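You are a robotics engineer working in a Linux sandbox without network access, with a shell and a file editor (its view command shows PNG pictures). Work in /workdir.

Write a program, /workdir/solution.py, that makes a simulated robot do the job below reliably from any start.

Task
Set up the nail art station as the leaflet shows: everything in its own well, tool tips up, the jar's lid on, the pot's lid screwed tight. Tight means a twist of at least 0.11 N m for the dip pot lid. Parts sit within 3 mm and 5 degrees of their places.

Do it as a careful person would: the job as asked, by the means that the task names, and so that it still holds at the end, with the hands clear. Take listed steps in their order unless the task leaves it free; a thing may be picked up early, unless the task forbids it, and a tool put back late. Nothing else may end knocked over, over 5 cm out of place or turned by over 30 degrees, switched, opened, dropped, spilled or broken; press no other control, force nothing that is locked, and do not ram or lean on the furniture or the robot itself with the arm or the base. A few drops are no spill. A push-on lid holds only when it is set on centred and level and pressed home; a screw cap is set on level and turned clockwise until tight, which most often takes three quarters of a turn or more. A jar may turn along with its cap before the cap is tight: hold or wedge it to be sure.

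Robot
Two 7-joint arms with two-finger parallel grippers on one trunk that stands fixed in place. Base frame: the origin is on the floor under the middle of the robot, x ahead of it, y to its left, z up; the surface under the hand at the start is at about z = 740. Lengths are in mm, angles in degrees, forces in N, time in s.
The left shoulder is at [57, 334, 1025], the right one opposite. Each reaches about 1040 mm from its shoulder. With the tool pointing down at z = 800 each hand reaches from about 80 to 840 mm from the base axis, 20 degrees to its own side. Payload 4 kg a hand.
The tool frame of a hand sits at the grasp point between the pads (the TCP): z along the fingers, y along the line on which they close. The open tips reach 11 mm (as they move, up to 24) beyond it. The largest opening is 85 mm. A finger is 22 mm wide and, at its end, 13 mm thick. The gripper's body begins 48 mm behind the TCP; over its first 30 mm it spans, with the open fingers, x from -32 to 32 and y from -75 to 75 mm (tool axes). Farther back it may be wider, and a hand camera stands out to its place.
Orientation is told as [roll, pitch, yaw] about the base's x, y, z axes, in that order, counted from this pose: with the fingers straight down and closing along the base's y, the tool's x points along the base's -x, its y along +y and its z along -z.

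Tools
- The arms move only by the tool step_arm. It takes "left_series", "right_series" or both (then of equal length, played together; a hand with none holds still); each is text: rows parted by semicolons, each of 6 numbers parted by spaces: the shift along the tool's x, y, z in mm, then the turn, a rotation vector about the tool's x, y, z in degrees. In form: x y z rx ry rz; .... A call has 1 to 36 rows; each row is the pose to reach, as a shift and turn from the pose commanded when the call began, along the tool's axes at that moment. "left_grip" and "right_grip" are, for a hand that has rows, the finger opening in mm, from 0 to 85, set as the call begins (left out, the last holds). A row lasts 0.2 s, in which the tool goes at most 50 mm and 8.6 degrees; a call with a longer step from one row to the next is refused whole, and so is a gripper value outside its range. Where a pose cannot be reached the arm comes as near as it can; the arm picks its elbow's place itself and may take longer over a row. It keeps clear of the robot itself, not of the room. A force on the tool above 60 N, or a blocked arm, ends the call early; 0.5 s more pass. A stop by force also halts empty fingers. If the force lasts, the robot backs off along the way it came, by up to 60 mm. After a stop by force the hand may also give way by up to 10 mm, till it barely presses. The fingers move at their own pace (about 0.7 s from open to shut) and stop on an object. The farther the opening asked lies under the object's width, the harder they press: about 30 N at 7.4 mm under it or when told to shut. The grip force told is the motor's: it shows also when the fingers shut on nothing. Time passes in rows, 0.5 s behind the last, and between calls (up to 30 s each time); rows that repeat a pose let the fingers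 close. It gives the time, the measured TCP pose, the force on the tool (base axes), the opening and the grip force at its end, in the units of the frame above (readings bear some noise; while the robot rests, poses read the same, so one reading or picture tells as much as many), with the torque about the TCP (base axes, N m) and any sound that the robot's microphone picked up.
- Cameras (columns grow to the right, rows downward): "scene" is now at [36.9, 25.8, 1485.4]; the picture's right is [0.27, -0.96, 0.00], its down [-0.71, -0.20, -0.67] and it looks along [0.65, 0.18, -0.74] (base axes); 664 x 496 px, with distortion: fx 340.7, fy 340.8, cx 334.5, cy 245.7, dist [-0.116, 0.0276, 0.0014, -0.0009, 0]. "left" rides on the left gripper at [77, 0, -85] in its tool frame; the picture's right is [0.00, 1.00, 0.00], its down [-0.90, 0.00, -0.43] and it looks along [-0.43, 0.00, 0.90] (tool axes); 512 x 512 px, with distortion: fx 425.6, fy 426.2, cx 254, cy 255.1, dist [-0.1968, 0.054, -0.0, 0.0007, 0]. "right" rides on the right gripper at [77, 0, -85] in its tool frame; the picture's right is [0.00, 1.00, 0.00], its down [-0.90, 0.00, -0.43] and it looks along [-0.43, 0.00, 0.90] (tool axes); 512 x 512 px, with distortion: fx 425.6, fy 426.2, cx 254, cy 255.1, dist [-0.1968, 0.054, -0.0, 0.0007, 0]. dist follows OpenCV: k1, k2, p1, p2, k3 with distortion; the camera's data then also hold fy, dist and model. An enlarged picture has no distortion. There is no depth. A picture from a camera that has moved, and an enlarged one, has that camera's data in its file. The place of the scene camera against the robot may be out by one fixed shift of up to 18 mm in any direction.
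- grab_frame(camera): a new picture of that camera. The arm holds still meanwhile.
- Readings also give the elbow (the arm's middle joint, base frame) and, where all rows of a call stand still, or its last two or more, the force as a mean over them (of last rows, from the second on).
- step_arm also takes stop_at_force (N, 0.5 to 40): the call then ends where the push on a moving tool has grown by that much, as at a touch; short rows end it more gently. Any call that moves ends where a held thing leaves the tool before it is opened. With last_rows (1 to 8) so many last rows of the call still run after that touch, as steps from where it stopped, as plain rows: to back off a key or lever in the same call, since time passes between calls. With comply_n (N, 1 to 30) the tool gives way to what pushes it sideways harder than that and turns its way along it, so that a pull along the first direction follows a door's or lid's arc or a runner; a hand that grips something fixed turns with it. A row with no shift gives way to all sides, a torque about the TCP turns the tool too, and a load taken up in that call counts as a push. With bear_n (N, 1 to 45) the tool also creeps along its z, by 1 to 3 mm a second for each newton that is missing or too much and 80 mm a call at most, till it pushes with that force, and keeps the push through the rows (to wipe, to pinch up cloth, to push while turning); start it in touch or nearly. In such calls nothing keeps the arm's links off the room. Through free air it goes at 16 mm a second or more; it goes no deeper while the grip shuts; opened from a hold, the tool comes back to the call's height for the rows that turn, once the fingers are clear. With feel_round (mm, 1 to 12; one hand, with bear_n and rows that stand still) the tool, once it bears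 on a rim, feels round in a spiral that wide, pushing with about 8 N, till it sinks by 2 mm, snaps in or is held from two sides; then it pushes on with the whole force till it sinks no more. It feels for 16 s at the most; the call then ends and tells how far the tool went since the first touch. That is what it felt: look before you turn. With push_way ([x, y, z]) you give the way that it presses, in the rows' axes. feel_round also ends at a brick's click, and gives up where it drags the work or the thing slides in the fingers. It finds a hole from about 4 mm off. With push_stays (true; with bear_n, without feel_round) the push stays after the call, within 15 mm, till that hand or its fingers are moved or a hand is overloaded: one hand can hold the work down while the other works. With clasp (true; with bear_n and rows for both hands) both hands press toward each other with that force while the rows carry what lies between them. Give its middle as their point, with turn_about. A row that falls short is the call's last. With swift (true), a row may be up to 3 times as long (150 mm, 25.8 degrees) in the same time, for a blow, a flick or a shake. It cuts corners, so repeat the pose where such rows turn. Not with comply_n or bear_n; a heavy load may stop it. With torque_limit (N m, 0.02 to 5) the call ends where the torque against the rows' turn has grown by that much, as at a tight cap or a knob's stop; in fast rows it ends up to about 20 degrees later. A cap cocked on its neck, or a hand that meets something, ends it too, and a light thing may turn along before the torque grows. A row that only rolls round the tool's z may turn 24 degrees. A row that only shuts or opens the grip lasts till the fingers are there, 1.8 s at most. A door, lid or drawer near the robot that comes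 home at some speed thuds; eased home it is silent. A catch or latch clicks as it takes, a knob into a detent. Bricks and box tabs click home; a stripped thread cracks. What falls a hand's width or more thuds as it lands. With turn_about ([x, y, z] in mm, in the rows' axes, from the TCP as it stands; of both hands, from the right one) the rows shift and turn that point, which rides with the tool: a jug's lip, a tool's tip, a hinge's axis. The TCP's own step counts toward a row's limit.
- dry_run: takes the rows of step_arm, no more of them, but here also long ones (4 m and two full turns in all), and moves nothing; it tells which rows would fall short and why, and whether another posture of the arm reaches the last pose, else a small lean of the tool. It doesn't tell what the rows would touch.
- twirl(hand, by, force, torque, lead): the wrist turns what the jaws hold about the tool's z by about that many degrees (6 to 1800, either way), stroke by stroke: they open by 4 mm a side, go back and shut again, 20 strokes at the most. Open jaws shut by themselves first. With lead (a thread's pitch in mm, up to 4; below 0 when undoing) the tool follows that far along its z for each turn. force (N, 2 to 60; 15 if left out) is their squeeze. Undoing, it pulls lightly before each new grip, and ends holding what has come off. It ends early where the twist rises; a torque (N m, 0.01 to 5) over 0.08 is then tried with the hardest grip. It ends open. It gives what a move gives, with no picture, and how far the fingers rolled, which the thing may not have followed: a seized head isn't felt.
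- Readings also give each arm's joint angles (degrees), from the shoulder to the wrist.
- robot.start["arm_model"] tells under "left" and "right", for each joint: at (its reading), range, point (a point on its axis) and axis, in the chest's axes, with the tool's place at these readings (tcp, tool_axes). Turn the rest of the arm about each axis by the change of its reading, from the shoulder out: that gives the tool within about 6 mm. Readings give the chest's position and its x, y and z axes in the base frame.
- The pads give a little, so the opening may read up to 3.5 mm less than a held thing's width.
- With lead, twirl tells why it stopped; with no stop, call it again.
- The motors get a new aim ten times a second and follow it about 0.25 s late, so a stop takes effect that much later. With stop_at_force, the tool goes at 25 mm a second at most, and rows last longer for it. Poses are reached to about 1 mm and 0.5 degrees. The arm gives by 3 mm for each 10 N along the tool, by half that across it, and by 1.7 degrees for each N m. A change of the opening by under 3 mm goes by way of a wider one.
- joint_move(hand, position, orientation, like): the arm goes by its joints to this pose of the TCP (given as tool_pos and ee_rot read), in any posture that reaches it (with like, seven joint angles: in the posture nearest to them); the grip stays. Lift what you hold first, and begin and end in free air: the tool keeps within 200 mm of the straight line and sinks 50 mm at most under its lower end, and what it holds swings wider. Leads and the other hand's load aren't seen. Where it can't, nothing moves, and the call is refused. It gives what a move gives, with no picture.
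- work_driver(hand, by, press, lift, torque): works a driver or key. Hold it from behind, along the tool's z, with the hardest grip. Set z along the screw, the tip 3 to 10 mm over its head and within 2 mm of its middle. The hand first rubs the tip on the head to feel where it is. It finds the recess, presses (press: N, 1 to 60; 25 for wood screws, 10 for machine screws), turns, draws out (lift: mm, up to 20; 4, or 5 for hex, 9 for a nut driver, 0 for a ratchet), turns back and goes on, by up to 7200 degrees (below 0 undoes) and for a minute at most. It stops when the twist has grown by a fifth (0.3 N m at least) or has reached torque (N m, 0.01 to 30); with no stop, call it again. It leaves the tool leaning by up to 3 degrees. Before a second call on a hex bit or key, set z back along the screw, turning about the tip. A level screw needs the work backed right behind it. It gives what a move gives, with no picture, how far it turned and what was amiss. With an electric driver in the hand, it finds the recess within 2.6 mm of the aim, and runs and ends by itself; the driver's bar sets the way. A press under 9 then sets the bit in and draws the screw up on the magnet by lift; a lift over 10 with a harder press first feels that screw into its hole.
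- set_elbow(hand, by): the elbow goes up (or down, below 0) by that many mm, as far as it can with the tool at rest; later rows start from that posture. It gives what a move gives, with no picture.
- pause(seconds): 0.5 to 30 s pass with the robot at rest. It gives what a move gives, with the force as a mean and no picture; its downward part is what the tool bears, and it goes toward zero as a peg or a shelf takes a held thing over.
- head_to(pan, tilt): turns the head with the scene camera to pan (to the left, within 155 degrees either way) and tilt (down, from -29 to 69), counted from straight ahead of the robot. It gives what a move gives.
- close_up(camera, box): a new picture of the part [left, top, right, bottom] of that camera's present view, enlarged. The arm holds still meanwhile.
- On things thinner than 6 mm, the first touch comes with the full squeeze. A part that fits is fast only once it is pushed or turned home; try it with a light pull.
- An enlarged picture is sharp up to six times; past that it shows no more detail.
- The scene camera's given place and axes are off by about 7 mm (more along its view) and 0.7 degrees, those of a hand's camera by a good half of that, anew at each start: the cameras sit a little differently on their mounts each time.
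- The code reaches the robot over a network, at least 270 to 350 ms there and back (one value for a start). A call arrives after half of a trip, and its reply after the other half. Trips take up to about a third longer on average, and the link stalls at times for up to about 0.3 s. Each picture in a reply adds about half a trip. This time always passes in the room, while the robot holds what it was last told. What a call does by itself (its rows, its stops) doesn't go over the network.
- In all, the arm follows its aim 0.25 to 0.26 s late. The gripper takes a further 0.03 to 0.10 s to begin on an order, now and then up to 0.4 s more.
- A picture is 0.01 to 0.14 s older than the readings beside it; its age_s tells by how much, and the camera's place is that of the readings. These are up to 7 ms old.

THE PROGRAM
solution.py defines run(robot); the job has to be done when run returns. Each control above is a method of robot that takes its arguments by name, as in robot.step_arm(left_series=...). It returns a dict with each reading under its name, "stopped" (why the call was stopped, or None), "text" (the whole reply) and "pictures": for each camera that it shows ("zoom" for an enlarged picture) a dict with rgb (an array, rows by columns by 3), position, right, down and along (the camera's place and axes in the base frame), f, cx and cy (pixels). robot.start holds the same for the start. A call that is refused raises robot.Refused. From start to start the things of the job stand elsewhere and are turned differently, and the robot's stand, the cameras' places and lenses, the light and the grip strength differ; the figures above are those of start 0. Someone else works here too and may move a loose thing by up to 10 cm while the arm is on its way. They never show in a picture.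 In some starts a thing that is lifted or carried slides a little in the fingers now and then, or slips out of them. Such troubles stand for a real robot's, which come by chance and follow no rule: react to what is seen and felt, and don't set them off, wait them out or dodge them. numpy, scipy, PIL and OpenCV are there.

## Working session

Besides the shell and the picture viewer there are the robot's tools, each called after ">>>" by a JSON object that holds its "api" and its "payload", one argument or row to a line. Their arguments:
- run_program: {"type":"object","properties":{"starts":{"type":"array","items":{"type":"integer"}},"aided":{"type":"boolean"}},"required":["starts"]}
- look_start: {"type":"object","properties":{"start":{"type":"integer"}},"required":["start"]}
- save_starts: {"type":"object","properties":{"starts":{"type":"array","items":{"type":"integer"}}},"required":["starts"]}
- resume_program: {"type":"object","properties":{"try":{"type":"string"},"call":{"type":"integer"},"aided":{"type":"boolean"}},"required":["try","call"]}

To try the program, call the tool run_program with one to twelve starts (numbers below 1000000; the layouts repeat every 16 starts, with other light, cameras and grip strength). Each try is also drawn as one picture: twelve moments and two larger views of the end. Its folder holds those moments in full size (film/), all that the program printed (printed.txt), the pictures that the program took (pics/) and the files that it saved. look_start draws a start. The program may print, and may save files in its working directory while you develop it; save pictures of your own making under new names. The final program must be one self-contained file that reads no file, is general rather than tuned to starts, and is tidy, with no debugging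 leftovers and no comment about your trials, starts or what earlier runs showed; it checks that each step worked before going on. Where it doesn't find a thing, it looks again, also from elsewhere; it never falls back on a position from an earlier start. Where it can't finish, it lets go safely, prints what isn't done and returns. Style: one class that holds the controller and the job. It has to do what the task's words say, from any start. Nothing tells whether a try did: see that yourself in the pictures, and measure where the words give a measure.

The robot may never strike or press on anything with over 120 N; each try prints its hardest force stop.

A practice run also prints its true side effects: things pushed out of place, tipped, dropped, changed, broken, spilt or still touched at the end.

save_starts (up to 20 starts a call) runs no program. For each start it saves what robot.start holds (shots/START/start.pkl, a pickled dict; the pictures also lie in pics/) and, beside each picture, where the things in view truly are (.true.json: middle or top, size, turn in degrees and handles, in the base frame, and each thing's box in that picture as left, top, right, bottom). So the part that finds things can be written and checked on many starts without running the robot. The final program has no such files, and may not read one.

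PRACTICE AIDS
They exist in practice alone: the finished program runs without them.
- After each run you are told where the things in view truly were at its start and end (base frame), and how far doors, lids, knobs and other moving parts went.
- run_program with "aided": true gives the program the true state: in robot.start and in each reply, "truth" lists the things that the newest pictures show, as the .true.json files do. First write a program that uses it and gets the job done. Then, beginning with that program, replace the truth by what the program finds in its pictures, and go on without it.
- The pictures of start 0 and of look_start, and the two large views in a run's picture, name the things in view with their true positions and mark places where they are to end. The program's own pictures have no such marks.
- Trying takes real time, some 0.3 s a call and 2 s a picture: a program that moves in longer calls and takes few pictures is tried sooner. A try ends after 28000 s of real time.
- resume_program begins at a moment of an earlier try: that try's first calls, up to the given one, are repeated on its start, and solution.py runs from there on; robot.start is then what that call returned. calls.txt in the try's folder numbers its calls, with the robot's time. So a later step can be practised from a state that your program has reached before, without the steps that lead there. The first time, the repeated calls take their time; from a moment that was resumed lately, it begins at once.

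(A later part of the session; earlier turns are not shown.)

```bash
cd /workdir/dev; ls; wc -l p*.py
```

```text
__pycache__
a.png
b.png
build.sh
cam0.py
clean.sh
drop.py
drops.py
ed.py
exp1.py
exp2.py
exp3.py
exp4.py
exp5.py
exp6.py
final_020.py
fitshape.py
lib0.py
lint.py
list.py
m0.png
m1.png
m2.png
m3.png
mont.py
obs.pkl
p1_model.py
p2_parts.py
p3_vision.py
p4_hand.py
p5_robot.py
res.py
show.py
t1.py
t10.py
t11.py
t12.py
t13.py
t14.py
t15.py
t16.py
t17.py
t18.py
t19.py
t2.py
t20.py
t21.py
t22.py
t23.py
t24.py
t25.py
t26.py
t27.py
t28.py
t29.py
t3.py
t30.py
t31.py
t32.py
t33.py
t34.py
t35.py
t36.py
t37.py
t38.py
t39.py
t4.py
t40.py
t41.py
t42.py
t43.py
t44.py
t45.py
t46.py
t47.py
t48.py
t49.py
t5.py
t50.py
t51.py
t52.py
t6.py
t7.py
t8.py
t9.py
tail.py
v.py
  153 p1_model.py
   74 p2_parts.py
  556 p3_vision.py
  107 p4_hand.py
 1033 p5_robot.py
 1923 total
```

```bash
cd /workdir; ls runs | tail -12; for d in runs/038_start*; do echo == $d; grep -E "hand found|PLACE|organiser" $d/trace.txt | head; cat $d/printed.txt | head; done
```

```text
037_start199
037_start446
037_start470
037_start484
037_start488
037_start491
037_start561
037_start582
038_start199
038_start446
038_start488
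038_start589
== runs/038_start199
8 t20 r22 hand found [442.7, 10.0, 738.5]@-92.3 err[3.7, -2.0, -1.5] true@-92.0/0
35 t96 r179 PLACE jar err[-4.1, -1.5, -0.0] true@137.0/0
35 t96 r179 PLACE pot err[-1.9, -0.4, -0.0] true@13.0/0
35 t96 r179 PLACE pot lid err[1.0, -0.2, -0.0] true@-97.0/0
35 t96 r179 PLACE amber err[0.4, 0.2, -0.0] true@170.0/0
35 t96 r179 PLACE jade err[1.2, -0.1, -0.0] true@85.0/0
35 t96 r179 PLACE cocoa err[0.6, 0.7, -0.0] true@26.0/0
35 t96 r179 PLACE flat brush err[1.2, 0.4, -0.0] true@-64.0/90
35 t96 r179 PLACE striping brush err[2.4, 1.7, -0.0] true@-64.0/90
35 t96 r179 PLACE marbling tool err[0.4, 1.2, -0.0] true@-64.0/90
The station is set up.
== runs/038_start446
11 t30 r35 SETBACK the organiser was not found @seek_organiser<get_ready
21 t54 r61 SETBACK the organiser was not found @seek_organiser<get_ready
33 t79 r87 SETBACK the organiser was not found @seek_organiser<get_ready
11 the organiser was not found
21 the organiser was not found
33 the organiser was not found
Not done: jar, pot, jar lid, pot lid, saucer, cocoa, jade, ivory, amber, flat brush, striping brush, marbling tool.
== runs/038_start488
8 t20 r25 hand found [519.7, 99.5, 739.3]@-0.0 err[2.7, -0.5, -0.7] true@0.0/0
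36 t85 r161 PLACE jar err[0.9, -0.1, -0.1] true@9.0/0
36 t85 r161 PLACE pot err[0.5, 0.4, -0.1] true@38.0/0
36 t85 r161 PLACE pot lid err[2.8, -1.2, -0.1] true@119.0/0
36 t85 r161 PLACE amber err[0.3, 0.4, -0.1] true@163.0/0
36 t85 r161 PLACE jade err[2.0, 0.0, -0.1] true@-123.0/0
36 t85 r161 PLACE cocoa err[2.0, -1.0, -0.1] true@92.0/0
36 t85 r161 PLACE flat brush err[1.0, 1.2, -0.1] true@-85.0/90
36 t85 r161 PLACE striping brush err[0.5, 1.1, -0.1] true@-85.0/90
36 t85 r161 PLACE marbling tool err[0.6, 1.7, -0.1] true@-85.0/90
The station is set up.
== runs/038_start589
11 t30 r35 hand found [537.6, -87.2, 735.1]@-91.2 err[1.6, -0.2, -4.9] true@-92.0/0
38 t100 r179 PLACE jar err[-1.9, 0.8, -0.1] true@90.0/0
38 t100 r179 PLACE pot err[-1.5, 1.0, -0.1] true@85.0/0
38 t100 r179 PLACE pot lid err[0.5, 1.0, -0.1] true@113.0/0
38 t100 r179 PLACE amber err[1.7, 0.2, -0.1] true@4.0/0
38 t100 r179 PLACE jade err[2.1, -0.2, -0.1] true@-111.0/0
38 t100 r179 PLACE cocoa err[2.6, -0.3, -0.1] true@59.0/0
38 t100 r179 PLACE flat brush err[1.0, 0.5, -0.1] true@-94.0/90
38 t100 r179 PLACE striping brush err[0.1, 1.4, -0.1] true@-94.0/90
38 t100 r179 PLACE marbling tool err[0.9, 0.4, -0.1] true@-94.0/90
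The station is set up.
```

```bash
cd /workdir/dev; sed -n 1,420p p5_robot.py
```

```text
# ---------------------------------------------------------------------------------- the robot

SEEN = 0.5          # the least score at which a part counts as found
TIGHT = 0.2         # the twist, in N m, to which the pot's lid is screwed; the task asks for 0.11
PITCH = 3.0         # of the pot's thread
SLIDE = 22.0        # how far a carried part may slide in the fingers and still clear everything
TRIES = 8           # for each part


class Setback(Exception):
    """A step did not work out."""


class Station:
    """The controller and the job."""

    def __init__(self, robot):
        self.robot = robot
        self.readings = dict(robot.start)
        chest, arms = np.array(robot.start["chest position"]), robot.start["arm_model"]
        self.shoulders = {hand: chest + arms[hand]["point"][1] for hand in SIDES}
        self.mounts = dict.fromkeys(SIDES, MOUNT)
        self.scene_error = np.eye(4)        # from the head camera's given pose to its real one
        self.desk = DESK
        self.organiser = None
        self.leaflets = []
        self.rest = None                    # the pose of the rest on which the tools lie
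        self.ground = np.zeros((0, 3))      # spots that look like the desk
        self.shelf = np.zeros((0, 3))       # those of them on which a part can safely be set down
        self.models = dict(PARTS)
        self.places = {}        # where each part was last seen
        self.last_seen = {}     # the same for parts that have gone missing
        self.unsearched = {}    # for a missing part: the spots at which no hand has looked for it yet
        self.held = {}          # for a hand that holds a part: its name, its pose in the hand, and the opening
        self.seated = set()     # the parts that have been put in their places
        self.relayed = set()    # the parts that have been set down on their way
        self.snags = []         # a hand's poses for grips that came to nothing
        self.mirages = []       # parts that the head took to be where a hand then did not find them

    # ------------------------------------------------------------------------------ readings

    def call(self, control, **arguments):
        """Works one of the robot's controls, and tells why it stopped early if it did."""
        try:
            reply = getattr(self.robot, control)(**arguments)
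        except self.robot.Refused as refusal:
            raise Setback(f"a move was refused: {refusal}") from refusal
        self.readings.update(reply)
        return reply["stopped"]

    def tool(self, hand):
        pose = shift(*self.readings[f"{hand}_tool_pos"])
        pose[:3, :3] = Rotation.from_euler("xyz", self.readings[f"{hand}_ee_rot"], degrees=True).as_matrix()
        return pose @ DOWN

    def width(self, hand):
        return self.readings[f"{hand}_width"]

    def load(self, hand):
        """The pose of the part that a hand holds."""
        return self.tool(hand) @ self.held[hand][1]

    # ----------------------------------------------------------------------- what stands where

    def parts_but(self, names):
        return [(self.models[name], pose) for name, pose in self.places.items() if name not in names]

    def obstacles(self, *names):
        """Points on all that stands on the desk, but for these parts."""
        things = [(ORGANISER, self.organiser), *((LEAFLET, pose) for pose in self.leaflets)]
        if self.rest is not None and not set(names) & set(TOOLS):
            things.append((REST, self.rest))
        return np.vstack([apply(pose, model.skin) for model, pose in things + self.parts_but(names)])

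    def blockers(self, *names):
        """What may hide a thing from a camera, but for the things named."""
        things = self.parts_but(names)
        things += [(self.models[name], self.load(hand)) for hand, (name, *_) in self.held.items() if name not in names]
        if "organiser" not in names:
            things.append((ORGANISER, self.organiser))
        return [(body, pose, 1.5) for model, pose in things for body in model.solids]

    def target(self, name):
        """Where the leaflet puts a part."""
        if name in LIDS:
            vessel, height = LIDS[name]
            return self.places[vessel] @ shift(z=height)
        x, y, _, depth = WELLS[name]
        return self.organiser @ shift(x, y, TOP - depth)

    def vacant(self, name, pose):
        """Whether a part could be here, given what else is."""
        middle = apply(pose, self.models[name].solids[0].middle)
        for leaflet in self.leaflets:
            x, y, _ = apply(inv(leaflet), middle)
            if abs(x) < 210 and y > 0:
                return False
        if sunk(self.organiser, apply(pose, self.models[name].skin)) > 4:
            return False
        others = self.parts_but([name, LIDS[name][0]] if name in LIDS else [name])
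        return all(gap(model.solids, where, middle[None]) > 3 for model, where in others)

    # -------------------------------------------------------------------------------- moving

    def play(self, hand, poses, grip=None, **options):
        """Moves a hand through these poses, and tells why it stopped early if it did."""
        if grip is not None:
            options[f"{hand}_grip"] = float(np.clip(grip, 0, 85))
        for first in range(0, len(poses), 30):
            back = inv(self.tool(hand))
            if first and norm((back @ poses[first - 1])[:3, 3]) > 15:
                raise Setback("the arm fell short")
            rows = (" ".join(f"{value:.2f}" for value in vector_of(back @ pose)) for pose in poses[first:first + 30])
            stopped = self.call("step_arm", **{f"{hand}_series": ";".join(rows)}, **options)
            if self.slipped(hand):
                raise Setback("it slipped out of the fingers")
            if stopped:
                return stopped
        return None

    def slipped(self, hand):
        return hand in self.held and self.width(hand) < self.held[hand][2] - 4

    def move(self, hand, goal, grip=None, pace=40.0):
        """Moves a hand straight to a pose through free air."""
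        stopped = self.play(hand, line(self.tool(hand), goal, pace), grip)
        if stopped:
            raise Setback(stopped)

    def settle(self, hand, goal, within=0.8):
        """Moves a hand straight to a pose and corrects what it falls short by."""
        for _ in range(4):
            error = vector_of(inv(self.tool(hand)) @ goal)
            if norm(error[:3]) < within and norm(error[3:]) < 0.5 * within + 0.2:
                return
            self.move(hand, goal, pace=20.0)
        if norm((self.tool(hand) - goal)[:3, 3]) > within + 2.5:
            raise Setback("the arm fell short")

    def feel(self, hand, goal, force, pace):
        """Moves a hand straight to a pose until it touches something; tells whether it did."""
        return self.play(hand, line(self.tool(hand), goal, pace), stop_at_force=force) is not None

    def grip(self, hand, width):
        self.play(hand, [self.tool(hand)], grip=width)

    def path(self, hand, goal):
        """Poses on the way to a goal that keep the wrist off its stops, with the fingers down in between if need be."""
        start, shoulder, pace = self.tool(hand), self.shoulders[hand], 20 if hand in self.held else 40
        for first, last in ((start, goal), (drawn_in(shoulder, start), drawn_in(shoulder, goal))):
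            head, tail = [start, *line(start, first, pace)], line(last, goal, pace)
            roll = 180 - SIDES[hand] * self.readings[f"{hand}_joint angles"][6]
            for pose in [*head, *between(first, last, 24), *tail]:
                roll += wrap(posture(shoulder, pose)[2] - roll)
            poses = [*head, *line(first, last, pace, -360 * (roll // 360)), *tail]
            stretch, bend, _ = np.max([posture(shoulder, pose) for pose in poses], axis=0)
            if stretch < 722 and bend < 112:
                break
        return poses

    def route(self, hand, goal, width):
        """Poses that lead a hand over everything to a spot above the goal; a load stays as low as it can."""
        path = self.path(hand, goal)
        groups = [(hand_bodies(width), np.eye(4))]
        if hand in self.held:
            name, inside, _ = self.held[hand]
            groups += [(self.models[name].solids, shift(z=slide) @ inside) for slide in (0, SLIDE)]
        corners = np.vstack([apply(inside, body.corners) for bodies, inside in groups for body in bodies])
        points = np.zeros((0, 3)) if self.organiser is None else self.obstacles()
        low = (hand in self.held and {*self.places, *self.seated, name} == set(PARTS)
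               and np.ptp([tilt_of(pose) for pose in path]) < 20)

        def clear_height(pose):
            height = self.desk + (2 if low else 90) - (corners @ pose[2, :3]).min()
            if not low or pose is path[0]:
                height = max(height, pose[2, 3])
            while height < self.desk + 400 and any(gap(bodies, shift(z=height - pose[2, 3]) @ pose @ inside, points)
                                                   < 12 for bodies, inside in groups):
                height += 4
            return height

        heights = maximum_filter1d([clear_height(pose) for pose in path], 3)
        heights[-1] = max(heights[-1], goal[2, 3])
        heights = np.minimum(np.maximum.accumulate(heights), np.maximum.accumulate(heights[::-1])[::-1])
        return [shift(z=height - pose[2, 3]) @ pose for pose, height in zip(path, heights)]

    def travel(self, hand, goal, grip=None, within=3.0):
        """Takes a hand to a pose by rising, crossing over, and coming down; with a load it goes slowly."""
        poses = self.route(hand, goal, max(self.width(hand), grip or 0))
        rows = line(self.tool(hand), poses[0], 20)
        for one, other in zip(poses, poses[1:]):
            rows += line(one, other, 22 if hand in self.held else 44)
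        stopped = self.play(hand, rows, grip)
        if stopped:
            raise Setback(stopped)
        self.settle(hand, goal, within)

    def twisted(self, hand):
        swivel, pitch, twist, _, _, bend, _ = self.readings[f"{hand}_joint angles"]
        return abs(swivel) > 80 or pitch < 0 or abs(twist) > 100 or bend < 0

    def park(self, hand):
        """Takes a hand out of the other's way and out of the head's view, and untwists its arm."""
        side = SIDES[hand]
        goal = hand_pose([460, 560 * side, self.desk + 280], 180)
        if norm((self.tool(hand) - goal)[:3, 3]) < 20:
            return
        with suppress(Setback):
            self.travel(hand, goal, within=8.0)
        astray = norm((self.tool(hand) - goal)[:3, 3]) > 20
        if (astray or self.twisted(hand)) and hand not in self.held and self.tool(hand)[2, 3] > self.desk + 220:
            self.call("joint_move", hand=hand, position=goal[:3, 3].tolist(), orientation=[0, 0, 180],
                      like=[15 * side, 25, -20 * side, 85, 10 * side, 75, -20 * side])
        elif astray:
            self.move(hand, shift(z=60) @ self.tool(hand))
            raise Setback("an arm could not get out of the way")

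    def reach_out(self, hand, goal, grip=None):
        self.park(OTHER[hand])
        self.travel(hand, goal, grip)

    # -------------------------------------------------------------------------------- seeing

    def bare_desk(self, camera):
        """The spots on the desk that the organiser does not hide from a camera."""
        if self.organiser is None:
            return self.ground
        return self.ground[~hidden(camera[:3, 3], self.ground, [(ORGANISER.solids[0], self.organiser, 20)])]

    def look(self, hand):
        """A new picture from a hand's camera."""
        picture = self.robot.grab_frame(camera=hand)["pictures"][hand]
        pose = self.tool(hand) @ self.mounts[hand]
        view = make_view(picture, pose, self.bare_desk(pose))
        view.blockers = [(body, self.tool(hand), 1.5) for body in hand_bodies(self.width(hand))[:4]]
        view.blockers += [(body, self.tool(OTHER[hand]), 3.0) for body in hand_bodies(self.width(OTHER[hand]))]
        return view

    def look_closely(self, hand, view, point):
        """An enlarged picture of a point in a hand camera's present view."""
        middle = np.clip(project(view, point), 43, view.size - 44)
        box = np.r_[middle - 43, middle + 43].astype(int).tolist()
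        picture = self.robot.close_up(camera=hand, box=box)["pictures"]["zoom"]
        return make_view(picture, view.pose, self.bare_desk(view.pose))

    def survey(self):
        """Three enlarged pictures of the desk from the head, with the arms out of the way."""
        for hand in SIDES:
            self.park(hand)
        self.call("head_to", pan=3, tilt=55)
        lens, views = self.robot.start["pictures"]["scene"], []
        for column in (-1, 0, 1):
            box = np.array([column - 1, -0.78, column + 1, 0.78]) * 0.45 * lens["f"] + [lens["cx"], lens["cy"]] * 2
            box = np.clip(box, 0, [*lens["rgb"].shape[1::-1]] * 2).astype(int).tolist()
            picture = self.robot.close_up(camera="scene", box=box)["pictures"]["zoom"]
            pose = self.scene_error @ camera_pose(picture)
            views.append(make_view(picture, pose, self.bare_desk(pose)))
        return views

    def find_organiser(self, views):
        """The organiser's pose in these pictures, wherever it stands."""
        box, blockers, fits = np.array([-150, 150, -80, 80]), self.blockers("organiser"), []
        for rough in stencil(views, "wood", sheet(WORK_AREA, 5, self.desk + TOP), box, box + [-30, 30, -30, 30]):
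            view = min(views, key=lambda view: norm(project(view, rough[:3, 3]) - view.size / 2))
            attitudes = [turn(z=bearing(rough[:, 0]) + yaw) for yaw in (-2, 0, 2, 178, 180, 182)]
            for pose in search(view, ORGANISER, attitudes, grid(24, 3) + rough[:3, 3] - TOP * UP, keep=3):
                fits.append(refine_level([view], ORGANISER, pose, blockers, reach=4, rise=3))
        fit = max(fits, key=lambda fit: fit.score + fit.support, default=None)
        if fit is None or max(fit.score, fit.support - 0.2) < SEEN:     # uneven light takes from its colour
            raise Setback("the organiser is not in view")
        return fit.pose

    def seek_organiser(self, views):
        """The organiser's pose in the head's pictures, or failing that as a free hand sees it from above."""
        with suppress(Setback):
            return self.find_organiser(views)
        for hand in (hand for hand in SIDES if hand not in self.held):
            with suppress(Setback):
                self.reach_out(hand, hand_pose([400, 110 * SIDES[hand], self.desk + 340], 180))
                return self.find_organiser([self.look(hand)])
        raise Setback("the organiser was not found")

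    def find_leaflets(self, views):
        """Finds the leaflet's pages, which stand behind the organiser and must not be brushed."""
        area = (apply(self.organiser, ORGANISER.corners)[:, 0].max(), 1000, -540, 900)
        poses = stencil(views, "paper", sheet(area, 4, self.desk), (-210, 210, 0, 36), (-240, 240, -24, 36),
                        keep=4, yaws=range(-120, -59, 3))
        self.leaflets = []
        for fit in sorted((refine_level(views, LEAFLET, pose, reach=12) for pose in poses), key=lambda fit: -fit.score):
            if fit.score > 0.4 and all(abs(apply(inv(other), fit.pose[:3, 3])[0]) > 380 for other in self.leaflets):
                self.leaflets.append(fit.pose)

    def find(self, views, name, area=WORK_AREA):
        """The best fit of a part in this area: a tool on the rest or the desk, anything else upright."""
        model, blockers = self.models[name], self.blockers(name)
        if name in TOOLS:
            fits = [fit for height in ((14, 0) if self.rest is not None else (14,))
                    for fit in find_lying(views, model, area, self.desk + height, blockers)]
            for fit in fits if self.rest is not None else ():
                x, y, z = apply(inv(self.rest) @ fit.pose, model.solids[0].middle)
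                fit.score -= 0.1 * ((abs(x) < 45 and abs(y) < 70) != (z > 11))      # it neither floats nor sinks
        else:
            fits = find_upright(views, model, area, self.desk, blockers)
            if name in self.last_seen:
                fits += [fit for fit in find_upright(views, model, area, self.desk + TOP, blockers)
                         if sunk(self.organiser, fit.pose[None, :3, 3]) > -30]
        if name in self.last_seen and (name not in LIDS or LIDS[name][0] in self.places):
            fits.append(refine_level(views, model, self.target(name), blockers))
        fit = best_of(fit for fit in fits if self.vacant(name, fit.pose))
        return polish(views, model, fit.pose, blockers, reach=2.5) if fit.score > 0.2 else fit

    def find_parts(self, views):
        """Finds the parts that are not yet in place: those of telling colours, and then the pale ones."""
        self.places = {name: pose for name, pose in self.places.items() if name in self.seated}
        telling, pale = ("jar", "pot", "pot lid", "amber", "jade", "cocoa", *TOOLS), ("ivory", "saucer", "jar lid")
        for group in (*zip(telling), pale):
            fits = {name: self.find(views, name) for name in group if name not in self.seated}
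            for name, fit in sorted(fits.items(), key=lambda pair: -pair[1].score):
                if fit.score and not self.vacant(name, fit.pose):
                    fit = self.find(views, name)
                if fit.score > SEEN - 0.05 and not any(other == name and norm((pose - fit.pose)[:3, 3]) < 10
                                                       for other, pose in self.mirages):
                    self.places[name] = fit.pose

    def resurvey(self):
        """New pictures from the head; the organiser is followed if they show it elsewhere."""
        views = self.survey()
        fit = refine_level(views, ORGANISER, self.organiser, self.blockers("organiser"))
        if fit.support < 0.5:
            self.follow(self.seek_organiser(views))
        return views

    def seek(self, name):
        """Looks for a part with a hand where it was last seen, then with the head, then with a hand all over."""
        near = self.last_seen.get(name, self.rest if name in TOOLS and self.rest is not None else self.organiser)
        near = apply(near, self.models[name].solids[0].middle)[:2]
        if name in self.last_seen and self.search_round(name, near):
            return
        self.find_parts(self.resurvey())
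        spots = sheet(np.array(WORK_AREA) + [140, -90, 170, -100], 200, 0).reshape(-1, 3)[:, :2]
        spots = self.unsearched.setdefault(name, iter([near, *sorted(spots, key=lambda spot: norm(spot - near))]))
        if name not in self.places and not any(self.search_round(name, spot) for spot in islice(spots, 3)):
            raise Setback("it was not found")

    def search_round(self, name, spot):
        """Looks at a spot from three sides for a part in any attitude; tells whether it is there."""
        hand, model, blockers = "left" if spot[1] > 0 else "right", self.models[name], self.blockers(name)
        stations = ((-100, 270, 130), (100, 270, 130), (0, 290, 90), (180, 290, 110), (50, 300, 60), (180, 300, 0))
        views = list(islice(self.views_round(hand, np.r_[spot, self.desk + 25], stations), 3))
        if len(views) < 2:
            return False
        fit = self.find(views, name, around(spot, 140))
        fit.score += 0.08       # a thing at rest is most often level
        for cloud in patches(views, model, around(spot, 140), self.desk, blockers):
            if fit.score < SEEN + 0.3:
                fits = find_anyhow(views, model, cloud, self.organiser, blockers)
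                fit = best_of([fit, *(other for other in fits if self.vacant(name, other.pose))])
        if fit.score < SEEN + 0.08:
            return False
        pose = right_way_up(views, model, fit, blockers).pose
        if tilt_of(pose) < 5:
            pose = polish(views, model, levelled(pose), blockers, reach=3, rise=2).pose
        self.places[name] = pose
        return True

    def views_round(self, hand, point, stations):
        """Pictures of a point from those stations (azimuth, height, distance out) that a hand can reach."""
        for azimuth, height, out in stations:
            pose = self.vantage(hand, point, bearing(point - self.shoulders[hand]) + SIDES[hand] * azimuth, height, out)
            if pose is not None:
                self.reach_out(hand, pose, grip=85)
                yield self.look(hand)

    def vantage(self, hand, point, azimuth, height, out):
        """A pose from which a hand's camera, so high and so far out to that side, sees the point."""
        eye = point + apply(turn(z=azimuth), [out, 0, height])
        points, options = self.obstacles(), []
        for lean, swing in product((0, 15, 30, -15, -30), (0, -20, 20, -45, 45, -90, 90)):
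            pose = hand_pose([0, 0, 0], azimuth + 180 + swing, lean)
            pose = shift(*(eye - apply(pose, MOUNT[:3, 3]))) @ pose
            askew = angle_between(point - eye, (pose @ MOUNT @ turn(x=6))[:3, 2])
            if askew < 20 and gap(hand_bodies(85), pose, points) > 25:
                options.append((strain(self.shoulders[hand], pose) + askew, pose))
        cost, pose = min(options, key=lambda option: option[0], default=(np.inf, None))
        return pose if cost < np.inf else None

    def sight_organiser(self, view, rise=1.0):
        """The organiser's pose in a hand camera's picture, which may have it off in height by rise."""
        blockers = self.blockers("organiser")
        last = shift(z=self.desk - self.organiser[2, 3]) @ self.organiser
        fits = [refine_level([view], ORGANISER, last, blockers, 4, rise)]
        if fits[0].support < 0.7:
            attitudes = [turn(z=bearing(last[:, 0]) + yaw) for yaw in (-3, 0, 3)]
            guesses = [pose for height in {0, *np.round([-0.1 * rise, 0.1 * rise]) * 8}
                       for pose in search(view, ORGANISER, attitudes, last[:3, 3] + grid(45, 3) + height * UP, keep=2)]
            fits += [refine_level([view], ORGANISER, pose, blockers, 10, rise) for pose in [last, *guesses]]
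        fit = surest(fits)
        if fit.support < 0.5:
            raise Setback("the organiser is not where it was")
        return fit.pose

    def calibrate(self, hand):
        """Finds how a camera sits on its hand, from views of the organiser from all round."""
        middle = apply(self.organiser, [0, 0, TOP])
        towards = self.shoulders[hand] - middle
        point, sights = middle + 40 * towards * [1, 1, 0] / norm(towards), []
        stations = ((-110, 250, 120), (-45, 300, 60), (0, 260, 30), (45, 230, 150), (110, 270, 110))
        for view in self.views_round(hand, point, stations):
            with suppress(Setback):
                fit = refine_freely([view], ORGANISER, self.sight_organiser(view, rise=10), reach=3, tilt=2)
                sights.append((self.tool(hand), inv(view.pose) @ fit.pose))
        if len(sights) < 3:
            raise Setback("the organiser cannot be seen from enough sides")
        guess = shift(*self.organiser[:2, 3], self.desk) @ turn(z=bearing(self.organiser[:, 0]))

        def placed(unknowns):
            return shift(*unknowns[6:9]) @ guess @ turn(z=unknowns[9])

        def errors(unknowns):
            return np.concatenate([vector_of(inv(placed(unknowns)) @ tool @ MOUNT @ step(unknowns[:6]) @ seen)
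```

```bash
cd /workdir/dev; sed -n 420,760p p5_robot.py
```

```text
            return np.concatenate([vector_of(inv(placed(unknowns)) @ tool @ MOUNT @ step(unknowns[:6]) @ seen)
                                   * [1, 1, 1, 3, 3, 3] for tool, seen in sights])

        spread, unknowns = [6, 6, 8, 0.7, 0.7, 0.7, 50, 50, 0.7, 5], np.zeros(10)
        for scale in (20, 4, 1, 0.4):
            unknowns = solve(errors, 1.0, unknowns, spread, scale)
        if np.sort(abs(errors(unknowns)))[-3] > 2.5:
            raise Setback("the views of the organiser disagree")
        self.mounts[hand], self.organiser = MOUNT @ step(unknowns[:6]), placed(unknowns)

    def get_ready(self):
        """Calibrates the cameras on the organiser, and finds what stands on the desk."""
        views = self.survey()
        seen = self.organiser = self.seek_organiser(views)
        self.ground = desk_spots(views, self.desk)
        self.find_leaflets(views)
        heights = []
        for hand in SIDES:
            self.calibrate(hand)
            heights.append(self.organiser[2, 3])
        self.desk = self.organiser[2, 3] = np.mean(heights)
        fit = refine_freely(views, ORGANISER, seen, tilt=0.3)
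        if fit.support < 0.7:
            fit = surest(refine_freely(views, ORGANISER, shift(*by) @ seen, reach=8, tilt=0.3) for by in grid(36, 12))
        self.scene_error = self.organiser @ inv(fit.pose) @ self.scene_error
        views = self.resurvey()
        self.find_leaflets(views)
        self.find_parts(views)
        tools = [self.places[name] for name in TOOLS if name in self.places]
        if tools:
            x, y, _ = np.mean([apply(pose, [0, 0, 55]) for pose in tools], axis=0)
            self.rest = shift(x, y, self.desk) @ turn(z=bearing(tools[0][:, 2]))
        self.ground = desk_spots(views, self.desk)
        points = self.obstacles()
        sides = ConvexHull(points[points[:, 2] < self.desk + 6, :2]).equations      # between these is desk
        self.shelf = self.ground[(self.ground[:, :2] @ sides[:, :2].T + sides[:, 2]).max(1) < -20]

    def lose(self, name, pose):
        self.places.pop(name, None)
        self.seated.discard(name)
        self.unsearched.pop(name, None)
        self.last_seen[name] = pose

    def sight(self, view, name):
        """Finds a part in a hand camera's picture, where it last was or near by; tells how far off."""
        model, last, blockers = self.models[name], self.places[name], self.blockers(name)
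        if name not in TOOLS:
            fit = polish([view], model, last, blockers)
        elif tilt_of(last) < 10 and self.in_place([view], name):
            return norm((self.places[name] - last)[:3, 3])
        else:
            fit = best_of(polish([view], model, pose, blockers, rise=0.5) for pose in (last, end_over_end(model, last)))
        fit.score = max(fit.score, fit.support - 0.2)       # from straight above, a part shows little of its colour
        for reach in (20, 140):
            if fit.score < SEEN + 0.15:
                area = around(apply(last, model.solids[0].middle), reach + 60 * (name in TOOLS))
                found = self.find([view], name, area)
                doubt = 0.15 * (fit.score > SEEN and found.score > 0 and norm((found.pose - last)[:3, 3]) > 20)
                fit = found if found.score > fit.score + doubt else fit        # it is most often where it was
        if fit.score < SEEN:
            self.lose(name, last)
            self.mirages.append((name, last))
            raise Setback("it is not where it was")
        if name not in TOOLS:       # its outline does not tell which way it faces
            by = bearing((inv(fit.pose) @ last)[:, 0])
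            fit.pose = fit.pose @ turn(z=by - wrap(by, 90) * model.square)
        self.places[name] = fit.pose
        return norm((fit.pose - last)[:3, 3])

    def sight_neighbours(self, view, name):
        """Brings the places of the loose parts round a part up to date."""
        for other, pose in list(self.places.items()):
            if other == name or other in self.seated or norm((pose - self.places[name])[:2, 3]) > 200:
                continue
            model, blockers = self.models[other], self.blockers(other)
            fit = refine_level([view], model, pose, blockers, reach=7)
            if fit.score < 0.25 and shown_share(view, model, pose, blockers) > 0.6:
                fit = self.find([view], other, around(apply(pose, model.solids[0].middle), 170))
            if fit.score > SEEN + 0.1:
                self.places[other] = fit.pose

    def read_turn(self, view, name):
        """Finds which way the saucer's dots or the open pot's labels face."""
        marked = name == "saucer" or name == "pot" and "pot lid" not in self.seated
        if marked and tilt_of(self.places[name]) < 3:
            by = (dots_turn if name == "saucer" else slit_turn)(view, self.places[name])
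            if by is None:
                raise Setback("it cannot be seen which way it faces")
            self.places[name] = self.places[name] @ turn(z=by)

    def sight_load(self, hand, view):
        """Finds how a part sits in the fingers, which it may have slid in; tells by how much it has swung."""
        name, inside, width = self.held[hand]
        model, tool, blockers = self.models[name], self.tool(hand), self.blockers(name)
        pads = shift(z=fingertip(width) - 10)

        def fit_from(first, spread, reach):
            return refine([view], model, lambda u: tool @ pads @ step(first + u) @ inv(pads) @ inside,
                          spread, reach, blockers)

        give = 0.3 if name in TOOLS else 3.0        # the pads clamp a tool all along their length
        fit = fit_from(np.zeros(6), [0.8, 0.5, 0.8, 0.3, max(give / 2, 0.3), 1], 2.0)
        slides = [(out, 0) for out in (0, 5, 10, 15)]
        if name not in TOOLS:
            slides += [(2, 9), (2, -9)]
        for enough in (1.0, 0.5):
            if fit.support < enough:
                slid = surest(fit_from(np.array([0, 0, out, 0, swing, 0]), [give, 0.5, 3, 0.3, give * 1.6, 1], 3.0)
                              for out, swing in slides)
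                fit = slid if slid.support > fit.support + 0.12 else fit
            slides = product((0, 7, 14, 21, 28), (0,) if name in TOOLS else range(-40, 41, 10))
        if fit.support > 0.35:
            spin = foot_turn(view, fit.pose) if name in SQUARE_BOTTLES else 0.0     # closing fingers may spin one
            self.held[hand] = name, inv(tool) @ fit.pose @ turn(z=spin), width
        return angle_between(inside[:3, 2], self.held[hand][1][:3, 2])

    # ------------------------------------------------------------------------------ planning

    def cost_of(self, hand, pose, width, points, clear=3.0):
        """How awkward and cramped a pose near the desk is, and the way up from it."""
        shoulder = self.shoulders[hand]
        cost = strain(shoulder, pose) + 0.3 * strain(shoulder, shift(z=85) @ pose)
        if cost == np.inf:
            return cost
        room = gap(hand_bodies(width), pose, points)
        return cost + 3 * max(14 - room, 0) if room > clear else np.inf

    def drawn_back(self, pose, grasp, width):
        """A grasp on a part at this pose, drawn back to keep the fingertips off what is under it, and by how much."""
        tips = apply(pose @ grasp, np.vstack([pad.corners for pad in hand_bodies(width)[:2]]))
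        room = min(tips[:, 2].min() - self.desk, gap(ORGANISER.solids, self.organiser, tips))
        back = max(1.5 - room, 0) / abs((pose @ grasp)[2, 2])
        return grasp @ shift(z=-back), back

    def settings(self, hand, name, grasp, target, points, known=None):
        """The cheapest way to set a part down with this grasp: its cost, and the part's turn."""
        known = {} if known is None else known
        options = []
        for by in range(0, 360, self.models[name].period or 15):
            pose = target @ turn(z=by) @ grasp
            key = (hand, *np.round(pose[:3].ravel(), 2))
            if key not in known:
                known[key] = self.cost_of(hand, pose, self.models[name].width + 10, points, clear=1.0)
            options.append((known[key], by))
        return min(options)

    def pickings(self, name, pose, anyhow=False):
        """The ways to pick a part up at this pose, the cheapest first; with anyhow, those that only free it."""
        model, points, ways = self.models[name], self.obstacles(name), []
        if anyhow:
            grips = list(product(range(-135, 136, 15), model.holds))
        else:
            grips = [(lean, model.holds[0] if abs(lean) > STEEP else None) for lean in range(-165, 166, 15)
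                     if abs(lean) > STEEP or name not in TOOLS or tilt_of(pose) < 80]
        for yaw, (lean, hold) in product(range(0, 360, 90 if model.square else 15), grips):
            ideal, width = grasp_on(name, yaw, lean, hold), hold[1] if hold else model.width
            slant, roll = 180 - tilt_of(pose @ ideal), abs((pose @ ideal)[2, 1])
            if slant > 52 or roll > (0.72 if model.square or anyhow else 0.14) or (hold and abs(lean) < 45):
                continue
            grasp, back = self.drawn_back(pose, ideal, width)
            goal = pose @ grasp
            for hand in SIDES:
                if back > 6.5 or strain(self.shoulders[hand], lookout(goal)) == np.inf:
                    continue
                cost, more = min((self.cost_of(hand, goal, width + more, points, more / 7) + extra, more)
                                 for more, extra in ((20, 0), (8, 30), (5, 60)))
                change = vector_of(inv(self.tool(hand)) @ goal)
                cost += slant * (2 if hold else 1) + back + norm(change[3:]) / 40 + norm(change[:3]) / 150
                cost += 40 * sum(norm(vector_of(inv(snag) @ goal)) < 12 for snag in self.snags)
                passed = bool(hold) and not anyhow
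                if passed:
                    cost += strain(self.shoulders[hand], self.meeting(hand, inv(grasp)))
                if cost < np.inf:
                    ways.append(SimpleNamespace(hand=hand, lean=lean, ideal=ideal, grasp=grasp, back=back, cost=cost,
                                                width=width, opening=width + more, passed=passed, direct=False))
        return sorted(ways, key=lambda way: way.cost)

    def plan(self, name, pose, slack=45.0):
        """The best way to take a part from this pose to its place without setting it down, or None.

        Picking it up that way may cost more than the easiest way by slack.
        """
        if name not in TOOLS and tilt_of(pose) > 3:
            return None
        target, points, known, best = self.target(name), self.obstacles(name), {}, None
        ways = self.pickings(name, pose)
        for way in [way for way in ways if way.cost < ways[0].cost + slack]:
            if best and way.cost > best.cost:
                break
            if way.passed:
                way.cost += self.settings(OTHER[way.hand], name, grasp_on(name, 0), target, points, known)[0]
            elif name in LIDS and (way.lean or way.back):
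                continue
            else:
                way.cost += self.settings(way.hand, name, way.grasp, target, points, known)[0]
            if way.cost < (best.cost if best else np.inf):
                best, way.direct = way, True
        return best

    def choose(self, name):
        """How to pick a part up: for its place if that can be done, and else to set it down somewhere better."""
        pose = self.places[name]
        slack = np.inf if name in self.relayed else 45.0
        way = self.plan(name, pose, slack)
        ways = [way] if way else self.pickings(name, pose) or self.pickings(name, pose, anyhow=True)
        if not ways:
            self.lose(name, pose)
            self.mirages.append((name, pose))
            raise Setback("no hand can get hold of it")
        return ways[0]

    def free_spots(self, name, upright):
        """Spots with room for a part, well apart, and the roomiest near the middle first.

        An upright part may also stand on the flat stretch of the organiser round the tools' holes.
        """
        model, levels, points, rated = self.models[name], [self.shelf], self.obstacles(), []
        needed = max(model.radius + 18, 0 if upright else model.height / 2 + 12)
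        if upright:
            levels.append(apply(self.organiser, [(60, 40, TOP), (100, 40, TOP)]))
        for spots in levels:
            above = points[points[:, 2] > spots[:, 2].max(initial=0) + 2]
            room = cKDTree(above[:, :2]).query(spots[:, :2])[0] - needed
            rated += [(4 * min(spare, 30) - norm(spot[:2] - [440, 0]), spot)
                      for spot, spare in zip(spots, room) if spare > 0]
        chosen = []
        for _, spot in sorted(rated, key=lambda pair: -pair[0]):
            if len(chosen) < 40 and all(norm(spot - other) > 25 for other in chosen):
                chosen.append(spot)
        return chosen

    def restings(self, hand):
        """Poses on the desk in which a hand can leave what it holds: upright if it may, and a tool on its side."""
        name, inside, width = self.held[hand]
        model, points = self.models[name], self.obstacles()
        tilts = {lean: tilt_of(hand_pose([0, 0, 0], 0, lean) @ inside) for lean in range(-70, STEEP + 6)}
        for wanted in (90,) if name in TOOLS else (0, 90, 180) if model.height > 40 else (0, 180):
            lean = min(tilts, key=lambda lean: abs(tilts[lean] - wanted))
            if abs(tilts[lean] - wanted) > (25 if name in TOOLS else 6):
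                continue
            for spot in self.free_spots(name, wanted == 0):
                options = []
                for yaw in range(0, 360, 30):
                    pose = hand_pose([0, 0, 0], yaw, lean) @ inside
                    pose = levelled(pose) if abs(tilts[lean] - wanted) < 6 else pose
                    x, y, _ = apply(pose, [0, 0, model.height / 2])
                    pose = shift(*(spot - [x, y, apply(pose, model.corners)[:, 2].min()])) @ pose
                    options.append((self.cost_of(hand, pose @ inv(inside), width + 20, points, clear=1.0), pose))
                options.sort(key=lambda option: option[0])
                yield from (pose for cost, pose in options[:3 if model.square or wanted else 1] if cost < 70)

    # ------------------------------------------------------------------------------ handling

    def pick(self, name):
        """Finds a part, grips it, and tells how."""
        if name not in self.places:
            self.seek(name)
        model, way = self.models[name], self.choose(name)
        self.snags.append(self.places[name] @ way.grasp)
        self.reach_out(way.hand, lookout(self.snags[-1]), way.opening)
        view = self.look(way.hand)
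        self.sight(view, name)
        self.sight_neighbours(view, name)
        self.read_turn(view, name)
        self.snags.pop()
        way = self.choose(name)
        hand, goal = way.hand, self.places[name] @ way.grasp
        self.snags.append(goal)
        clear = shift(z=apply(inv(way.grasp), model.corners)[:, 2].min() - fingertip(way.width) - 14)
        self.reach_out(hand, lookout(goal), way.opening)
        self.settle(hand, goal @ clear, within=2.0)
        if self.sight(self.look(hand), name) > 5:
            raise Setback("it was moved")
        goal = self.places[name] @ self.drawn_back(self.places[name], way.ideal, way.width)[0]
        self.settle(hand, goal @ clear, within=1.5)
        pose = self.places[name]
        self.lose(name, pose)       # if the grip fails, it has to be looked for anew
        if self.feel(hand, goal, force=5, pace=5) and norm((self.tool(hand) - goal)[:3, 3]) > 2.5:
            raise Setback("the fingers met something on their way")
        fit = refine_level([self.look(hand)], model, pose, self.blockers(name), reach=2.5)
        if fit.support < 0.35:
            raise Setback("it is not between the fingers")
        self.close(hand, name, fit.pose, way.width)
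        self.snags.pop()
        return way

    def close(self, hand, name, pose, width):
        """Shuts the fingers on a part at this pose; they centre it between them."""
        self.grip(hand, 0)
        if not -4.5 < self.width(hand) - width < 3:
            raise Setback("the fingers did not close on it properly")
        inside = inv(self.tool(hand)) @ pose
        gripped = apply(inside, [0, 0, apply(inv(inside), [0, 0, fingertip(width) - 8])[2]])
        aligned = turn(*np.degrees(np.cross(inside[:3, 2], inside[:3, 2] * [1, 0, 1])))
        inside = shift(*gripped * [1, 0, 1]) @ aligned @ shift(*-gripped) @ inside
        self.held[hand] = name, inside, self.width(hand)
        self.places.pop(name, None)

    def release(self, hand):
        """Opens the fingers as far as there is room, and draws them back."""
        self.places[self.held[hand][0]] = self.load(hand)
        name, _, width = self.held.pop(hand)
        points = self.obstacles(name)
        more = next((by for by in (24, 17) if gap(hand_bodies(width + by), self.tool(hand), points) > 4), 10)
        self.grip(hand, width + more)
        self.withdraw(hand)

    def withdraw(self, hand):
        self.move(hand, lookout(self.tool(hand)), pace=25)

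    def set_down(self, hand, pose):
        """Sets a held part down on the desk."""
        self.reach_out(hand, shift(z=25) @ pose @ inv(self.held[hand][1]))
        self.sight_load(hand, self.look(hand))
        goal = pose @ inv(self.held[hand][1])
        self.settle(hand, shift(z=20) @ goal, within=3.0)
        touched = (self.feel(hand, shift(z=5) @ goal, force=3, pace=5)
                   or self.feel(hand, shift(z=-12) @ goal, force=2.5, pace=1))
        if not touched and self.held[hand][0] not in TOOLS:     # a tool swings in the fingers before it bears
            self.shelf = self.shelf[norm(self.shelf - pose[:3, 3], axis=1) > 80]
            raise Setback("there is nothing under it")
        self.release(hand)

    def put_aside(self, hand):
        """Sets a held part down on a free spot, from which it can go on to its place if there is one."""
        name, poses = self.held[hand][0], list(islice(self.restings(hand), 90))
        if not poses:
            raise Setback("there is no room to set it down")
        pose = next((pose for pose in poses if self.plan(name, pose)), poses[0])
        self.set_down(hand, pose)
        self.relayed.add(name)
        self.places[name] = pose
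        if abs(wrap(tilt_of(pose), 90)) > 6:
            self.lose(name, pose)

    def let_go(self, hand):
        """Lowers a held part onto whatever is under it and leaves it there."""
        name = self.held[hand][0]
        drop = apply(self.load(hand), self.models[name].corners)[:, 2].min() - self.desk + 10
        touched = self.feel(hand, shift(z=-drop) @ self.tool(hand), force=3, pace=4)
        if not touched and not (norm(self.ground - self.load(hand)[:3, 3], axis=1) < 40).any():
```

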